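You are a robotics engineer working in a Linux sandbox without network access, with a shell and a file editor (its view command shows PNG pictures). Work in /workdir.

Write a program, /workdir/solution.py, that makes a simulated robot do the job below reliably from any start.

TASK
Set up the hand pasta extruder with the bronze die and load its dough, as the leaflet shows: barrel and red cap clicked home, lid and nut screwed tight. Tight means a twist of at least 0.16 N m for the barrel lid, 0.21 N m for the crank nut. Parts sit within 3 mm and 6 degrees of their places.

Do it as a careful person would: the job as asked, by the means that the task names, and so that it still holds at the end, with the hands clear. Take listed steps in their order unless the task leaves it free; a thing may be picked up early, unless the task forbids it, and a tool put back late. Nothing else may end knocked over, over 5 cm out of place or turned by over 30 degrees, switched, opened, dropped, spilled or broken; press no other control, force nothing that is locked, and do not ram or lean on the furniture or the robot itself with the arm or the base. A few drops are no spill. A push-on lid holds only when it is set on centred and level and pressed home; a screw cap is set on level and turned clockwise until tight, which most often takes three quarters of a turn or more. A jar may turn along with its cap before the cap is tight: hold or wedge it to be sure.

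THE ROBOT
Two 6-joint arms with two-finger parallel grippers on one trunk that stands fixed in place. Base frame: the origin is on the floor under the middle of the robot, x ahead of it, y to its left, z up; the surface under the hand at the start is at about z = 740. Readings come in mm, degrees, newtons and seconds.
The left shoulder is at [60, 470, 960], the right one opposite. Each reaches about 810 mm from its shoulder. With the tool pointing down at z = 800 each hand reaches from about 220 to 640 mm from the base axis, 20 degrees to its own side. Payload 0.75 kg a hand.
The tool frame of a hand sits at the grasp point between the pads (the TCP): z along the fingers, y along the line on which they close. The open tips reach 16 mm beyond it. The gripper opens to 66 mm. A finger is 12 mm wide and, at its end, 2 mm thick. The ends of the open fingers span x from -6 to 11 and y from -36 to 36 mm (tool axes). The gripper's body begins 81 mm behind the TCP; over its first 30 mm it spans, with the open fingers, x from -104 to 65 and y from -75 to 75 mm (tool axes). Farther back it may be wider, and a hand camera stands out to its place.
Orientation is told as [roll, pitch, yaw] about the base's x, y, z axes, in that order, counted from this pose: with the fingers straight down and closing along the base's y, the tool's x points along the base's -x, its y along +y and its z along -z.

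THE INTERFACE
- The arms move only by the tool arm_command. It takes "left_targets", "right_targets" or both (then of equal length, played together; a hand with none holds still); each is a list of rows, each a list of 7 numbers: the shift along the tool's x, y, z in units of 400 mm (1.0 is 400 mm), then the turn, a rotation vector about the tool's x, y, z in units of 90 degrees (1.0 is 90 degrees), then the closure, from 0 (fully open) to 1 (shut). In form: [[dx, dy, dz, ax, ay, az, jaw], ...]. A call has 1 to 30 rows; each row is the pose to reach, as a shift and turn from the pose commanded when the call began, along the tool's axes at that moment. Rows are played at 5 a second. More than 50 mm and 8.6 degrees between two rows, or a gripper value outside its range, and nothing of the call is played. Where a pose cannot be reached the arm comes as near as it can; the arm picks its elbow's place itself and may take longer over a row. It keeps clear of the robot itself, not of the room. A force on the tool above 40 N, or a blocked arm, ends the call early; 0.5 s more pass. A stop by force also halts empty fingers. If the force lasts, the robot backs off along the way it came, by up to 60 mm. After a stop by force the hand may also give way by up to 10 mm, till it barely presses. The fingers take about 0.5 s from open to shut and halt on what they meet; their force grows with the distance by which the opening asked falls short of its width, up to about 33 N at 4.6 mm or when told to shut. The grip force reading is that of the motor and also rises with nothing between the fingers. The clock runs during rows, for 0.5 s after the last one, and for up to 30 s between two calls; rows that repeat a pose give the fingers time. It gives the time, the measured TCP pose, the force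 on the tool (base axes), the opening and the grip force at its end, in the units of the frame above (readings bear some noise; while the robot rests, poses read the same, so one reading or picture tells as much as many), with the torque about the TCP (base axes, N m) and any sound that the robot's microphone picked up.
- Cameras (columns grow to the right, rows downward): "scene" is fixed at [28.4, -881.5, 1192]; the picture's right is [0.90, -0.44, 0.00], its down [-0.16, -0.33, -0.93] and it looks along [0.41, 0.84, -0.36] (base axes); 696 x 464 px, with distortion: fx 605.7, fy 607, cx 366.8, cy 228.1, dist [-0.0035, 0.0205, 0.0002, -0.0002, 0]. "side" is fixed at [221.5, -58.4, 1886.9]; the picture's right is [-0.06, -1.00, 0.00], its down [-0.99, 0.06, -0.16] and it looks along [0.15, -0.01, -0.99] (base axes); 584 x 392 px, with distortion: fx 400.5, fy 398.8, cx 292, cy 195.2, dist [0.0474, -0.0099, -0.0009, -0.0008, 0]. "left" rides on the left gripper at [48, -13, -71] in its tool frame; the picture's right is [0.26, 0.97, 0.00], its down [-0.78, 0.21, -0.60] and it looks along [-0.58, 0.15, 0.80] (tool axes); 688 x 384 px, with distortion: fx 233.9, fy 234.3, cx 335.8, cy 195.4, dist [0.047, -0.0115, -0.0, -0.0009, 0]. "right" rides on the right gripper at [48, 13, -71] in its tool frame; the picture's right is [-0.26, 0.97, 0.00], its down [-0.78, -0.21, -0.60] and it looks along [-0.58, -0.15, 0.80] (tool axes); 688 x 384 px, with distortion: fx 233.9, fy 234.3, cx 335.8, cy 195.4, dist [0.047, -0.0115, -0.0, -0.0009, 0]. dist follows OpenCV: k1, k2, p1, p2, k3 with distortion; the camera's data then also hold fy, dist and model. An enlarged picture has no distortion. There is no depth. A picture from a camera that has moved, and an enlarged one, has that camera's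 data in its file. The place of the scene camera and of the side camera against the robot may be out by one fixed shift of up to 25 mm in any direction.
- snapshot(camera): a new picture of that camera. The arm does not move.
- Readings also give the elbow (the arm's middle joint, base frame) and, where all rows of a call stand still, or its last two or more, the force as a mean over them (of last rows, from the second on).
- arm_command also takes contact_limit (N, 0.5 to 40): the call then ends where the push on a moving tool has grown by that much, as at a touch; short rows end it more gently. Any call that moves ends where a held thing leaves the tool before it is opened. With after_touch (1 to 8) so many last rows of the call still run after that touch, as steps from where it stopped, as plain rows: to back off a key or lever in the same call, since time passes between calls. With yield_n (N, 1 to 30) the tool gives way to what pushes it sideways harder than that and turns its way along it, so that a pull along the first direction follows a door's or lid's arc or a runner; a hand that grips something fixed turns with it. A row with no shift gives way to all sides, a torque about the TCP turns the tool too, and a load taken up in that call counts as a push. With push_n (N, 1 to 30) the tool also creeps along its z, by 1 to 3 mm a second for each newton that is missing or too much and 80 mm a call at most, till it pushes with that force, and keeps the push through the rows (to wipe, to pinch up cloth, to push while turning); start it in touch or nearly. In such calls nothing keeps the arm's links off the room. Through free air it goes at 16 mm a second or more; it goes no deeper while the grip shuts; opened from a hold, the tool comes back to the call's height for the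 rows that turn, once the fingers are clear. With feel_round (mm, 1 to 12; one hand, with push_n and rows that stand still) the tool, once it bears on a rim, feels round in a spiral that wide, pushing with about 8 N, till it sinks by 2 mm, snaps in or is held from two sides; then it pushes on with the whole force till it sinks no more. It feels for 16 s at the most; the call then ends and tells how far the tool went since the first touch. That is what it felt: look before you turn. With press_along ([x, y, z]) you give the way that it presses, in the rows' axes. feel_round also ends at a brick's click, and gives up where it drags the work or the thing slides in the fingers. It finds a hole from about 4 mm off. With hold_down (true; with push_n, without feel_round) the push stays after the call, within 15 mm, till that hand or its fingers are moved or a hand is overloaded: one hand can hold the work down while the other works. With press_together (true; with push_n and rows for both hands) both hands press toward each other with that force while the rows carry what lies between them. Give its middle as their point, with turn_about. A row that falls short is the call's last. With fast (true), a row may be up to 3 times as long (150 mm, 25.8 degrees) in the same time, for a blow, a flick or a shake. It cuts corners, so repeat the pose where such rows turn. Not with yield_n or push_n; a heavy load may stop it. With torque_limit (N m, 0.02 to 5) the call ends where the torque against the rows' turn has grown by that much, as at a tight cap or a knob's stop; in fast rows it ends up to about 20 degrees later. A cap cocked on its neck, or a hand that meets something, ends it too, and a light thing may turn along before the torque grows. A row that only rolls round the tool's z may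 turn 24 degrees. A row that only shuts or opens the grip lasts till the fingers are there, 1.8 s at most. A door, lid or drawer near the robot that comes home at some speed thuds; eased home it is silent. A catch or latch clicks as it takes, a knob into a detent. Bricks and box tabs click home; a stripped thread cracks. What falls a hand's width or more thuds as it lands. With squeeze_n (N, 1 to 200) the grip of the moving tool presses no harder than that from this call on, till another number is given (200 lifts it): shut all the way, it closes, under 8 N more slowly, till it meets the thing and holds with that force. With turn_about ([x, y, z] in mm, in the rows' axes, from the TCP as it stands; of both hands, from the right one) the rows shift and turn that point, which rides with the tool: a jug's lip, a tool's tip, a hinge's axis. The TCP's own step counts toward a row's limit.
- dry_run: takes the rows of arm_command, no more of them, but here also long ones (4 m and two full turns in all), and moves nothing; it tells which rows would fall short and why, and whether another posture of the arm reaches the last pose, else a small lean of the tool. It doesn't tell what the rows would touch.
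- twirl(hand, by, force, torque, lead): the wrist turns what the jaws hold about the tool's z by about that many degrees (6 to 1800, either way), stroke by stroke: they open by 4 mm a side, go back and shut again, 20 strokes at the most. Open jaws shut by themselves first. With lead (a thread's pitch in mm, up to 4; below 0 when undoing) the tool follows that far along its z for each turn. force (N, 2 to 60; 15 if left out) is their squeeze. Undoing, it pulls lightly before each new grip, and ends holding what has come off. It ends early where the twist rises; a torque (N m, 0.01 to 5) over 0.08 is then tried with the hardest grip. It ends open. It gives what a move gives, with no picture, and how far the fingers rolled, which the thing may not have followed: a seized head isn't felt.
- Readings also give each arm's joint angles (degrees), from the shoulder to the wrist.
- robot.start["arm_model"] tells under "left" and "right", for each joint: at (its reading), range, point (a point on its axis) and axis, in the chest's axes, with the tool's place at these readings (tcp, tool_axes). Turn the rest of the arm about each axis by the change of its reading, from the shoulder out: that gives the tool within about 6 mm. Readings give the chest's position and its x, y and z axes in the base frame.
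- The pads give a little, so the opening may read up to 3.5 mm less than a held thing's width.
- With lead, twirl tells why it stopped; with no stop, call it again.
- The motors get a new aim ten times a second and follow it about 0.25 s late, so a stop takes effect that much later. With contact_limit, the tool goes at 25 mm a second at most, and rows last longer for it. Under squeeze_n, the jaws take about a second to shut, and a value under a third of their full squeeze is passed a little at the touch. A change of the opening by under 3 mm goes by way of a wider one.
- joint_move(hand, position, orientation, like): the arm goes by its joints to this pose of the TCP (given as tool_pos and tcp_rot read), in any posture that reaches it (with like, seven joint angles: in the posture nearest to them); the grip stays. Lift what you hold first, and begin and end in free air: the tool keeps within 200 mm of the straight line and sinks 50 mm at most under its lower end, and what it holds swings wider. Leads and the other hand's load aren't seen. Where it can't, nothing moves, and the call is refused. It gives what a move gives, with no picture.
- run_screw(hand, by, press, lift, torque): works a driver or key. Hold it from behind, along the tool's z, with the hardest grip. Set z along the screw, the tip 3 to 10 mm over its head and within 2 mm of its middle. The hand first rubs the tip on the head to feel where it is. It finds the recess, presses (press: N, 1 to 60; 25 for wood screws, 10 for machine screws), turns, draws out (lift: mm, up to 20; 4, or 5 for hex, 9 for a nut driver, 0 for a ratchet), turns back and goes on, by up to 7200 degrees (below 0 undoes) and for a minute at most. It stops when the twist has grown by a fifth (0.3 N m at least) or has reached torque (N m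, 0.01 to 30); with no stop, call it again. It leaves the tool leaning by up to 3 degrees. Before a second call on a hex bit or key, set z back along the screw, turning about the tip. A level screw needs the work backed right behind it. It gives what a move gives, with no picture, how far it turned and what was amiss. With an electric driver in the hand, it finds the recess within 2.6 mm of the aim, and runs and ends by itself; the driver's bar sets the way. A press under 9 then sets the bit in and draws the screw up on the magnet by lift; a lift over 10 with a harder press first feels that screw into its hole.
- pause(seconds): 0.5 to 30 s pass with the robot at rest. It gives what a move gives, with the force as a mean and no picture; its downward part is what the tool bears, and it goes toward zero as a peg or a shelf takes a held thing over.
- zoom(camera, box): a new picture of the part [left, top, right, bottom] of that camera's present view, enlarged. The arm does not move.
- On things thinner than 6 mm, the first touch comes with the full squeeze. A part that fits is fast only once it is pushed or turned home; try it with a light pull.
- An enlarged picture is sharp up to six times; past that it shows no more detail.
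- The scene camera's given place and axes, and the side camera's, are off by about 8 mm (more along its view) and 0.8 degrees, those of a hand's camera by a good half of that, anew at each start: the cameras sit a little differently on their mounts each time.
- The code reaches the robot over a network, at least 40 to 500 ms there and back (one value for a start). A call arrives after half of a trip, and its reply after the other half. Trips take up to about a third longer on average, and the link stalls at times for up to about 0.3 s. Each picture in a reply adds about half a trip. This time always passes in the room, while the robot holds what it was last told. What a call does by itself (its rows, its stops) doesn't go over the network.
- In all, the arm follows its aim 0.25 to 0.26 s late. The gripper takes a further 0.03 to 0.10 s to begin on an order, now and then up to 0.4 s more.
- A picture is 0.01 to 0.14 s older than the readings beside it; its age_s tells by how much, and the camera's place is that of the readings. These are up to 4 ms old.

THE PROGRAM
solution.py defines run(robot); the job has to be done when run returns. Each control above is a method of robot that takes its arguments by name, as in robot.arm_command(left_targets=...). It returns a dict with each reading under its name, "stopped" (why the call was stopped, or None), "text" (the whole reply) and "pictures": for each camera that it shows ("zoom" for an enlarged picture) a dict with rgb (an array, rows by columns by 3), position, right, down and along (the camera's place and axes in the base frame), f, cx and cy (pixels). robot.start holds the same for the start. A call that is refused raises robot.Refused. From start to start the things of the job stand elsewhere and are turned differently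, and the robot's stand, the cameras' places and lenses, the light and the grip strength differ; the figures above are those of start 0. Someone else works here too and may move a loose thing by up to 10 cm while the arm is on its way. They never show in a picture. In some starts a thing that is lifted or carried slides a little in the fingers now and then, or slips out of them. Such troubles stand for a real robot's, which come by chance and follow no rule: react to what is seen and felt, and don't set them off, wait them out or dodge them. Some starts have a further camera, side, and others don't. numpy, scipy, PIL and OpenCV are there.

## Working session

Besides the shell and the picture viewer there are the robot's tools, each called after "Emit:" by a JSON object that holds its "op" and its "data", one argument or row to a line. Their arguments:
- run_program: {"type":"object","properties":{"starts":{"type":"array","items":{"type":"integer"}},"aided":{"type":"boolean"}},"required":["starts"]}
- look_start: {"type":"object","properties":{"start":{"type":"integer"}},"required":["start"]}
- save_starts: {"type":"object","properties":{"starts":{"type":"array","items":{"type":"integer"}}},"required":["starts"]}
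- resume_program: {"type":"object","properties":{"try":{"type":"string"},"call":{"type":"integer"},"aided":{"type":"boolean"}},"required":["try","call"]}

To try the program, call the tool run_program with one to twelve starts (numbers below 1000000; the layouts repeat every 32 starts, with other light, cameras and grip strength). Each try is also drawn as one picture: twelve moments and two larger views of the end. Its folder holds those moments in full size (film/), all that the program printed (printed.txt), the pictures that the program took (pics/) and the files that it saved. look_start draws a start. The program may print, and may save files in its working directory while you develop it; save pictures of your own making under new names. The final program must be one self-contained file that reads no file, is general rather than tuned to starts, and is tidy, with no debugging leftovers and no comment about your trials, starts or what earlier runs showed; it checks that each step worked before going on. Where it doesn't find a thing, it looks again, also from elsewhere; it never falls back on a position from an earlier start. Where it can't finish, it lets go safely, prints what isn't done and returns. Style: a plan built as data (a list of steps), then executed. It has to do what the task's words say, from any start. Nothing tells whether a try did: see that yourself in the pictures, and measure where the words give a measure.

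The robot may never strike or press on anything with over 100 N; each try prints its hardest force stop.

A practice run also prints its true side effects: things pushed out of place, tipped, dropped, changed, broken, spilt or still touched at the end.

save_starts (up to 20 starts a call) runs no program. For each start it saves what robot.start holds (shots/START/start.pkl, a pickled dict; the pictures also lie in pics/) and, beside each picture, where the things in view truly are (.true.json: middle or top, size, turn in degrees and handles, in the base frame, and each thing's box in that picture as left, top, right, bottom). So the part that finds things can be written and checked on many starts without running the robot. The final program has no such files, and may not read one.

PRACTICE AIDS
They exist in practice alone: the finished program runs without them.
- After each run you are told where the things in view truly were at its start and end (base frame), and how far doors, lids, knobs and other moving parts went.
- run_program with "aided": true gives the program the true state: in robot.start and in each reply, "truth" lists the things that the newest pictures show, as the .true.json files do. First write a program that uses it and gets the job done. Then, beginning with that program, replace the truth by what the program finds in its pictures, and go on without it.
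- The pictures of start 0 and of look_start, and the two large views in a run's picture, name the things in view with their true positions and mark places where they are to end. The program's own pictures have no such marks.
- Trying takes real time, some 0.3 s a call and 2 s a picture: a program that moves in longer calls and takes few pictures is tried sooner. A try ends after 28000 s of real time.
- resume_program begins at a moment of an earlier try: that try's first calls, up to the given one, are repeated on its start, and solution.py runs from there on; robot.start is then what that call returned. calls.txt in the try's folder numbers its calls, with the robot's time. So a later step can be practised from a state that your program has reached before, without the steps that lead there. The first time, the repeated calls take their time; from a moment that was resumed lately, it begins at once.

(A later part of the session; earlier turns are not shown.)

```bash
cd /workdir && wc -l src/*.py && ls tools dev
```

```text
   110 src/10_geometry.py
   229 src/20_solids.py
   208 src/30_vision.py
   141 src/40_linkage.py
   142 src/50_parts.py
   104 src/55_search.py
   369 src/60_hand.py
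   118 src/70_finding.py
   184 src/75_parts_finding.py
   346 src/80_handling.py
   399 src/85_fitting.py
    78 src/87_checking.py
    61 src/90_plan.py
    21 src/base0.py
    74 src/kin0.py
  2584 total
dev:
base.py
e1.py
e2.py
e3.py
e4.py
e5.py
e6.py
e7.py
full.py
peek.py

tools:
build.py
calrec.pkl
cams.pkl
dry.py
dryall
ed.py
lay.py
lg
lib.py
lk.pkl
meas1.py
meas2.py
meas3.py
meas4.py
meas5.py
meas6.py
meas7.py
mont.py
offline.py
ov.py
params.json
params2.json
plot.py
pshapes.py
st
stitch.py
surv.py
top.py
```

```bash
cd /workdir && cat src/10_geometry.py src/20_solids.py src/30_vision.py
```

```text
"""Assembles the hand pasta extruder as its leaflet shows.

The parts are found, and followed while they are fitted, by matching solid models of them to the
edges in the hand cameras' pictures. The extruder's stand serves as the target on which both arms
are calibrated. Lengths are in mm, angles in degrees, poses are 4 x 4 matrices in the base frame.
"""
import contextlib
import functools
import itertools
import operator

import cv2
import numpy as np
from scipy.spatial import ConvexHull, cKDTree
from scipy.spatial.distance import cdist
from scipy.spatial.transform import Rotation

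TABLE = 740.0
WORK_MIDDLE, WORK_HALF = np.array([530.0, 0.0]), np.array([330.0, 680.0])
TOP_MIDDLE, TOP_HALF = np.array([100.0, 0.0]), np.array([345.0, 595.0])    # the table top, seen from the stand
UP = np.array([0.0, 0.0, 1.0])
norm = np.linalg.norm
first = operator.itemgetter(0)


class Trouble(Exception):
    """A step did not work."""


class Stopped(Trouble):
    """The robot ended a move early."""


# ---------------------------------------------------------------- geometry

def shift(x=0.0, y=0.0, z=0.0):
    pose = np.eye(4)
    pose[:3, 3] = x, y, z
    return pose


def turn(axis, angle):
    """A turn about the x, y or z axis; an array of angles gives an array of poses."""
    i, j = {"x": (1, 2), "y": (2, 0), "z": (0, 1)}[axis]
    a = np.radians(angle)
    pose = np.zeros(np.shape(a) + (4, 4)) + np.eye(4)
    pose[..., i, i] = pose[..., j, j] = np.cos(a)
    pose[..., j, i] = np.sin(a)
    pose[..., i, j] = -np.sin(a)
    return pose


def inv(pose):
    return np.linalg.inv(pose)


def carry(pose, points):
    """Points of a frame, seen from outside it."""
    points = np.asarray(points, float)
    if pose.ndim == 2:
        return points @ pose[:3, :3].T + pose[:3, 3]
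    return points @ np.swapaxes(pose[..., :3, :3], -1, -2) + pose[..., None, :3, 3]


def nudged(pose, step):
    """The pose shifted by step[:3] and turned about its own origin by the vector step[3:]."""
    new = pose.copy()
    new[:3, :3] = Rotation.from_rotvec(step[3:], degrees=True).as_matrix() @ pose[:3, :3]
    new[:3, 3] += step[:3]
    return new


def gap(pose, goal):
    """The step that nudges a pose to the goal."""
    spin = Rotation.from_matrix(goal[:3, :3] @ pose[:3, :3].T).as_rotvec(degrees=True)
    return np.r_[goal[:3, 3] - pose[:3, 3], spin]


def unit(vectors):
    return vectors / (norm(vectors, axis=-1, keepdims=True) + 1e-12)


def wrap(angle, period=360.0):
    return (angle + period / 2) % period - period / 2


def bearing(vector):
    return np.degrees(np.arctan2(vector[..., 1], vector[..., 0]))


def lean(pose):
    """The angle between a frame's z axis and the vertical."""
    return np.degrees(np.arccos(np.clip(pose[..., 2, 2], -1, 1)))


def aligning(a, b):
    """The least turn that takes direction a to direction b."""
    axis = np.cross(a, b)
    return nudged(np.eye(4), np.r_[0, 0, 0, unit(axis) * np.degrees(np.arctan2(norm(axis), np.dot(a, b)))])


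def stretches(flags):
    """The first and last index of each run of true values."""
    return np.flatnonzero(np.diff(np.r_[False, flags, False])).reshape(-1, 2) - [0, 1]


def middles(length, step):
    """Evenly spread fractions of a length, about one step apart."""
    count = max(1, int(length / step + 0.43))
    return (np.arange(count) + 0.5) / count
# ---------------------------------------------------------------- solids

class Solid:
    """A solid with edges. Each row of `seams` is a point, a tangent and the two faces' normals."""

    shown = True

    def edges(self, eye):
        """Rows of point, tangent and outward normal (zero for a crease) as seen from the eye."""
        seams = self.seams
        sight = eye - seams[:, 0]
        first, second = (sight * seams[:, 2]).sum(1) > 0, (sight * seams[:, 3]).sum(1) > 0
        outline = (first != second) & self.convex
        keep = outline | (first & second & self.sharp)
        rows = seams[keep, :3]
        rows[:, 2] = (seams[keep, 2] + seams[keep, 3]) * outline[keep, None]
        return rows


class Lathe(Solid):
    """An anticlockwise (r, z) profile swept round the z axis, or round a rectangle of given half sides."""

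    CELL = 0.25

    def __init__(self, profile, at=np.eye(4), half=(0, 0), step=1.5, crease=40):
        self.at, self.back, self.half, self.step = at, inv(at), np.array(half, float), step
        self.profile = corners = np.array(profile, float)
        sides = np.roll(corners, -1, 0) - corners
        self.normals = normals = unit(sides[:, ::-1] * [1, -1])
        seams, convex, sharp, skin = [], [], [], []
        for i, (r, z) in enumerate(corners):
            for t in middles(norm(sides[i]), 4.0):
                skin.append(self.loop(*(corners[i] + t * sides[i]), 4.0)[0])
            if r == 0:
                skin.append(list(itertools.product(*[(2 * middles(2 * h, 4.0) - 1) * h for h in self.half], [z])))
            else:
                points, out = self.loop(r, z, step)
                before, after = normals[i - 1], normals[i]
                faces = [out * n[0] + UP * n[1] for n in (before, after)]
                seams.append(np.stack([points, np.cross(UP, out), *faces], 1))
                convex += [before[0] * after[1] > before[1] * after[0]] * len(points)
                sharp += [before @ after < np.cos(np.radians(crease))] * len(points)
        self.seams = self.placed(np.concatenate(seams))
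        self.convex, self.sharp = np.array(convex), np.array(sharp)
        self.skin = np.concatenate([carry(at, np.concatenate(skin)), self.seams[::2, 0]])
        self.flanks = np.array([[*(corners[i] + t * sides[i]), *normals[i], *unit(sides[i])]
                                for i in range(len(corners)) if normals[i, 0] > 0.2
                                for t in middles(norm(sides[i]), step)])
        self.low = np.array([-4.0, corners[:, 1].min() - 12])
        size = ((corners.max(0) + 12 - self.low) / self.CELL).astype(int)
        filled = np.zeros(size[::-1], np.uint8)
        section = np.where((corners == 0) & [True, False], -8, corners)
        cv2.fillPoly(filled, [np.int32((section - self.low) / self.CELL * 16)], 1, shift=4)
        outside, inside = (cv2.distanceTransform(m, cv2.DIST_L2, 5) for m in (1 - filled, filled))
        self.field = (outside - np.maximum(inside - 1, 0)).T * self.CELL

    def placed(self, rows):
        rows = rows @ self.at[:3, :3].T
        rows[:, 0] += self.at[:3, 3]
        return rows

    def loop(self, r, z, step):
        """Points round the solid at one place of the profile, and their outward directions."""
        points, outs = [], []
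        for k, signs in enumerate([(1, 1), (-1, 1), (-1, -1), (1, -1)]):
            corner = np.r_[self.half * signs, z]
            out = turn("z", 90 * (k + middles(r * np.pi / 2, step)))[:, :3, 0]
            points.append(corner + r * out)
            outs.append(out)
            length = 2 * self.half[k % 2]
            if length:
                side = turn("z", 90 * (k + 1))[:3]
                run = middles(length, step)[:, None] * length
                points.append(corner + r * side[:, 0] + run * side[:, 1])
                outs.append(side[:, 0] + 0 * run)
        return np.concatenate(points), np.concatenate(outs)

    def distance(self, points):
        local = carry(self.back, points)
        across = np.maximum(np.abs(local[..., :2]) - self.half, 0)
        r = (np.hypot(across[..., 0], across[..., 1]) - self.low[0]) / self.CELL + 0.5
        z = (local[..., 2] - self.low[1]) / self.CELL + 0.5
        i, j = np.minimum(r, self.field.shape[0] - 1), np.clip(z, 0, self.field.shape[1] - 1)
        return self.field[i.astype(int), j.astype(int)] + np.hypot(r - i, z - j) * self.CELL

    def edges(self, eye):
        local = carry(self.back, eye)
        r, z, nr, nz, dr, dz = self.flanks.T
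        rows = [super().edges(eye)]
        for side in (-1, 1):
            corner = np.zeros(2)
            for _ in range(2 if self.half.any() else 0):
                corner = self.half * np.sign(side * (local[:2] - corner)[::-1] * [-1, 1])
            away = local[:2] - corner
            cosine = (r - nz * (local[2] - z) / nr) / (norm(away) + 1e-9)
            out = turn("z", bearing(away) + side * np.degrees(np.arccos(np.clip(cosine, -1, 1))))[:, :3, 0]
            limb = np.stack([out * a[:, None] + UP * b[:, None] for a, b in ((r, z), (dr, dz), (nr, nz))], 1)
            limb[:, 0, :2] += corner
            rows.append(self.placed(limb[np.abs(cosine) < 1]))
        return np.concatenate(rows)


class Hull(Solid):
    """The convex hull of some points."""

    def __init__(self, corners, step=1.5):
        hull = ConvexHull(np.array(corners, float))
        self.planes = np.unique(hull.equations.round(6), axis=0)
        seams, skin = [], []
        for i, face in enumerate(hull.simplices):
            a, b, c = hull.points[face]
            skin += [a + s * (b - a) + t * (c - a) for s in middles(norm(b - a), 3 * step)
                     for t in middles(norm(c - a), 3 * step) if s + t <= 1]
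            for k, j in enumerate(hull.neighbors[i]):
                normals = hull.equations[[i, j], :3]
                if i < j and normals[0] @ normals[1] < 0.9999:
                    a, b = hull.points[np.delete(face, k)]
                    seams += [[a + t * (b - a), unit(b - a), *normals] for t in middles(norm(b - a), step)]
        self.seams = np.array(seams)
        self.convex = np.ones(len(seams), bool)
        self.sharp = (self.seams[:, 2] * self.seams[:, 3]).sum(1) < 0.8
        self.skin = np.concatenate([skin, self.seams[::2, 0], hull.points])

    def distance(self, points):
        return (points @ self.planes[:, :3].T + self.planes[:, 3]).max(-1)


class Flight(Solid):
    """A screw's flight, which begins at the height `low` and the bearing `phase`."""

    def __init__(self, radius, low, high, pitch, phase, thickness):
        self.sizes = radius, low, high, pitch, phase, thickness
        z = low + (high - low) * middles((high - low) / abs(pitch) * 2 * np.pi * radius, 2.5)
        out, along = turn("z", phase + 360 * (z - low) / pitch)[:, :3, :2].transpose(2, 0, 1)
        along = unit(along * 2 * np.pi * radius + UP * pitch)
        self.seams = np.concatenate([
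            np.stack([out * radius + UP * (z[:, None] + side * thickness / 2), along, out, 0 * out + side * UP], 1)
            for side in (-1, 1)])
        self.convex = self.sharp = np.ones(len(self.seams), bool)
        self.skin = np.concatenate([self.seams[:, 0] * [share, share, 1] for share in (1, 0.7)])

    def distance(self, points):
        radius, low, high, pitch, phase, thickness = self.sizes
        z = points[..., 2]
        above = wrap(z - low - (bearing(points) - phase) / 360 * pitch, abs(pitch))
        return np.max([norm(points[..., :2], axis=-1) - radius, 0.9 * (np.abs(above) - thickness / 2),
                       low - z, z - high], 0)


def unseen(solid):
    """A solid that takes up room, but whose edges are not looked for."""
    solid.shown = False
    return solid


def box(x, y, z):
    return Hull(list(itertools.product(x, y, z)))


def arc(r, z, radius, start, end, count=4):
    return [(r + radius * np.cos(a), z + radius * np.sin(a)) for a in np.radians(np.linspace(start, end, count))]


def rounded_box(x, y, z, r):
    profile = [(0, z[0]), *arc(0, z[0] + r, r, -75, 0), *arc(0, z[1] - r, r, 0, 75), (0, z[1])]
    return Lathe(profile, shift(np.mean(x), np.mean(y)), (np.ptp(x) / 2 - r, np.ptp(y) / 2 - r))


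def rod(a, b, r):
    a, b = np.array(a, float), np.array(b, float)
    length = norm(b - a)
    solid = Lathe([(0, 0), (r, 0), (r, length), (0, length)], shift(*a) @ aligning(UP, b - a), crease=180)
    solid.convex[:] = False
    return solid


class Shape:
    """A union of solids."""

    def __init__(self, *solids):
        self.solids = solids
        self.skin = np.concatenate([solid.skin for solid in solids])
        self.low, self.high = self.skin.min(0), self.skin.max(0)
        self.middle = (self.low + self.high) / 2
        self.radius = norm(self.skin - self.middle, axis=1).max()

    def distance(self, points):
        return np.min([solid.distance(points) for solid in self.solids], 0)

    def edges(self, eye):
        return np.concatenate([solid.edges(eye) for solid in self.solids if solid.shown])

    def hidden(self, points, eye, margin):
        """Which of the points lie behind this shape, grown by the margin, as seen from the eye."""
        rays = unit(eye - points) + 1e-9
        hidden = np.zeros(len(points), bool)
        for solid in self.solids:
            bounds = np.array([solid.skin.min(0) - margin - 0.5, solid.skin.max(0) + margin + 0.5])
            cuts = (bounds[:, None] - points) / rays
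            near = np.maximum(cuts.min(0).max(1), 0)
            far = np.minimum(cuts.max(0).min(1), norm(eye - points, axis=1))
            todo = np.flatnonzero((near < far) & ~hidden)
            depth = near[todo]
            while len(todo):
                room = solid.distance(points[todo] + depth[:, None] * rays[todo]) - margin
                hidden[todo[room < 0]] = True
                depth = depth + np.maximum(room, 0.6 + 0.02 * np.minimum(depth, 50))
                going = (room >= 0) & (depth < far[todo])
                todo, depth = todo[going], depth[going]
        return hidden


class Spheres:
    """A rough shape for keeping clear of things: rows of x, y, z and radius."""

    def __init__(self, *rows):
        self.rows = np.vstack(rows).astype(float)
        self.centres, self.radii = self.rows[:, :3], self.rows[:, 3]
        self.middle = (self.centres.min(0) + self.centres.max(0)) / 2
        self.radius = (norm(self.centres - self.middle, axis=1) + self.radii).max()

    def distance(self, points):
        return (cdist(points, self.centres) - self.radii).min(1)

    def hidden(self, points, eye, margin):
        away = self.centres - eye
        along = unit(points - eye) @ away.T
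        met = (away ** 2).sum(1) - along ** 2 < (self.radii + margin) ** 2
        return (met & (along > 0) & (along < norm(points - eye, axis=1)[:, None])).any(1)
# ---------------------------------------------------------------- fitting models to pictures

class Body:
    """Something with a pose: a part, a finger or a camera. It may ride on another body."""

    def __init__(self, shape, pose, rides=None, name=""):
        self.shape, self.rides, self.name = shape, rides, name
        self.pose = pose

    @property
    def pose(self):
        return self.rides.pose @ self.local if self.rides else self.local

    @pose.setter
    def pose(self, pose):
        self.local = inv(self.rides.pose) @ pose if self.rides else pose

    @property
    def middle(self):
        return carry(self.pose, self.shape.middle)

    def ride(self, other):
        pose = self.pose
        self.rides = other
        self.pose = pose

    def chain(self):
        return [self] + (self.rides.chain() if self.rides else [])


class View:
    """An undistorted picture, the camera that took it and the bodies that may hide others in it."""

    def __init__(self, picture, camera, screens=()):
        self.rgb, self.camera, self.screens = picture["rgb"], camera, list(screens)
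        self.f, self.centre = picture["f"], np.array([picture["cx"], picture["cy"]])
        self.size = np.array(self.rgb.shape[1::-1])
        self.blurs = {}

    @property
    def eye(self):
        return self.camera.pose[:3, 3]

    def tones(self, blur):
        """The picture on a near-logarithmic scale, with its colours stressed."""
        if blur not in self.blurs:
            tones = np.log(cv2.GaussianBlur(self.rgb.astype(np.float32), (0, 0), blur) + 25)
            grey = tones.mean(2, keepdims=True)
            self.blurs[blur] = grey + 2 * (tones - grey)
        return self.blurs[blur]

    def grain(self):
        """For each of eight directions and each pixel: how much more of an edge faces that way than round about."""
        dx, dy = (cv2.Sobel(self.tones(0.8), -1, k, 1 - k) / 8 for k in (1, 0))
        xx, xy, yy = (dx * dx).sum(2), (dx * dy).sum(2), (dy * dy).sum(2)
        layers = []
        for twice in np.radians(np.arange(0, 360, 45), dtype=np.float32):
            facing = ((xx - yy) * np.cos(twice) + 2 * xy * np.sin(twice)) / (xx + yy + 0.06 ** 2)
            facing = cv2.dilate(np.maximum(facing, 0) ** 2, None)
            layers.append(np.int8(100 * facing - 70 * cv2.blur(facing, (21, 21))))
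        return np.array(layers)

    def project(self, points):
        """Pixels and depths of points."""
        local = carry(inv(self.camera.pose), points)
        depth = np.maximum(local[..., 2], 1e-3)
        return self.centre + self.f * local[..., :2] / depth[..., None], depth

    def rays(self, pixels):
        flat = (np.asarray(pixels, float) - self.centre) / self.f
        return unit(np.concatenate([flat, np.ones_like(flat[..., :1])], -1)) @ self.camera.pose[:3, :3].T

    def shows(self, pixels, border=2):
        return ((pixels >= border) & (pixels <= self.size - 1 - border)).all(-1)


def screened(points, eye, screens):
    """Which points lie behind one of the screens, as seen from the eye."""
    hidden = np.zeros(len(points), bool)
    rays = unit(points - eye)
    for screen in screens:
        away = screen.middle - eye
        near = ~hidden & (away @ away - (rays @ away) ** 2 < (screen.shape.radius + 2) ** 2)
        if near.any():
            back = inv(screen.pose)
            hidden[near] = screen.shape.hidden(carry(back, points[near]), carry(back, eye), 0.4)
    return hidden


def sample(image, pixels):
    """An image's values at an (n, m, 2) array of pixels."""
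    return cv2.remap(image, pixels.astype(np.float32), None, cv2.INTER_LINEAR, borderMode=cv2.BORDER_REPLICATE)


class Outline:
    """The edges of one body that one view should show."""

    def __init__(self, view, body, most=260):
        self.view, self.body = view, body
        eye = carry(inv(body.pose), view.eye)
        rows = body.shape.edges(eye)
        rows = rows[norm(np.cross(rows[:, 1], unit(eye - rows[:, 0])), axis=1) > 0.2]
        total = len(rows)
        rows = rows[view.shows(view.project(carry(body.pose, rows[:, 0]))[0])]
        share = len(rows) / max(total, 1)
        rows = rows[np.linspace(0, len(rows) - 1, min(len(rows), most)).astype(int)]
        rows = rows[~body.shape.hidden(rows[:, 0], eye, -0.15)]
        others = [screen for screen in view.screens if screen is not body]
        self.rows = rows[~screened(carry(body.pose, rows[:, 0]), view.eye, others)]
        self.share = share * len(self.rows) / max(len(rows), 1)

    def project(self):
        pose = self.body.pose
        self.points = carry(pose, self.rows[:, 0])
        self.pixels, self.depth = self.view.project(self.points)
        self.along = unit(self.view.project(self.points + 0.05 * self.rows[:, 1] @ pose[:3, :3].T)[0] - self.pixels)
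        self.across = self.along[:, ::-1] * [1, -1]
        self.scale = self.view.f / np.median(self.depth)

    def search(self, reach):
        """Looks across each edge, up to `reach` mm away, for steps in the picture."""
        self.project()
        span = max(reach * self.scale, 2.5)
        stride = max(span / 16, 0.5)
        blur = 0.8 if stride < 1.2 else 1.6 if stride < 2.5 else 3.0
        offsets = np.arange(-np.ceil(span / stride) - 2, np.ceil(span / stride) + 3) * stride
        grid = self.pixels[:, None] + offsets[:, None] * self.across[:, None]
        tones = sum(sample(self.view.tones(blur), grid + 1.5 * blur * k * self.along[:, None]) for k in (-1, 0, 1))
        slope = norm(tones[:, 2:] - tones[:, :-2], axis=2) * blur / (6 * stride)
        before, here, after = slope[:, :-2], slope[:, 1:-1], slope[:, 2:]
        peak = (here >= before) & (here > after)
        fraction = 0.5 * (before - after) / np.minimum(before - 2 * here + after, -1e-9)
        self.found = (offsets[2:-2] + stride * fraction * peak) + (self.pixels * self.across).sum(1)[:, None]
        self.strength = peak * here ** 2 / (here ** 2 + 0.025 ** 2) * np.sqrt(here / (here.max(1, keepdims=True) + 1e-9))
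        self.normal = self.across

    def misfit(self, spread):
        """For each edge point: how far off the picture's edge lies, in pixels, and how much that counts."""
        self.project()
        off = self.found - (self.pixels * self.normal).sum(1)[:, None]
        weights = self.strength * np.exp(-0.5 * (off / max(spread * self.scale, 0.8)) ** 2)
        total = weights.sum(1)
        return (weights * off).sum(1) / (total + 1e-9), total / (total + 0.15)

    def slopes(self, about):
        """How the edges move across themselves in the picture as the body is nudged about a point."""
        axes = self.view.camera.pose[:3, :3]
        inward = -((self.pixels - self.view.centre) * self.normal).sum(1)
        push = np.c_[self.view.f * self.normal, inward] / self.depth[:, None] @ axes.T
        return np.c_[push, np.radians(np.cross(self.points - about, push))]

    def support(self, spread=0.4):
        """The share of the edges that the picture confirms."""
        if len(self.rows) < 4:
            return 0.0
        self.search(3 * spread)
        off = self.found - (self.pixels * self.normal).sum(1)[:, None]
        return float((self.strength * (np.abs(off) < max(1.5 * spread * self.scale, 1.2))).max(1).mean())


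def confirmed(views, bodies, enough=0.01):
    """The share of the bodies' edges that the views confirm. It counts for less if not `enough` of them is in view."""
    lines = [Outline(view, body) for view in views for body in bodies]
    return sum(line.support() * line.share for line in lines) / max(sum(line.share for line in lines), enough)


def loose(across, up=None, tip=0.01, spin=0.01):
    """The covariance of a pose that may be off by so many mm and degrees."""
    return np.diag(np.square([across, across, across if up is None else up, tip, tip, spin], dtype=float))


def fit(pairs, free, reaches=(6, 3, 1.5, 0.8), most=260):
    """Moves the free bodies until their models' edges lie on those in the pictures.

    `pairs` lists (view, body); `free` maps each body or camera that may move to the covariance of
    its present pose. Returns the covariance of each new pose.
    """
    bodies = list(free)
    slots = {body: slice(6 * k, 6 * k + 6) for k, body in enumerate(bodies)}
    starts = {body: body.local for body in bodies}
    prior = np.zeros((6 * len(bodies),) * 2)
    for body in bodies:
        prior[slots[body], slots[body]] = inv(free[body])
    matrix = prior
    for reach in reaches:
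        outlines = [line for line in (Outline(view, body, most) for view, body in pairs) if len(line.rows) > 3]
        for line in outlines:
            line.search(reach)
        for spread in reach * np.array([0.55, 0.45, 0.35, 0.25]):
            matrix = prior.copy()
            pull = prior @ np.concatenate([gap(b.pose, b.pose @ inv(b.local) @ starts[b]) for b in bodies])
            for line in outlines:
                off, weight = line.misfit(spread)
                rows = np.zeros((len(off), len(prior)))
                for sign, chain in ((1, line.body.chain()), (-1, line.view.camera.chain())):
                    for body in chain:
                        if body in slots:
                            rows[:, slots[body]] += sign * line.slopes(body.pose[:3, 3])
                noise = np.hypot(0.4, max(0.12, 0.5 * spread) * line.scale)
                weight = weight * min(1, 40 / len(off)) / noise ** 2
                matrix += rows.T @ (rows * weight[:, None])
                pull += rows.T @ (off * weight)
            step = np.linalg.solve(matrix, pull)
            for body in bodies:
                body.pose = nudged(body.pose, step[slots[body]])
    spread = inv(matrix)
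    return {body: spread[slots[body], slots[body]] for body in bodies}
```

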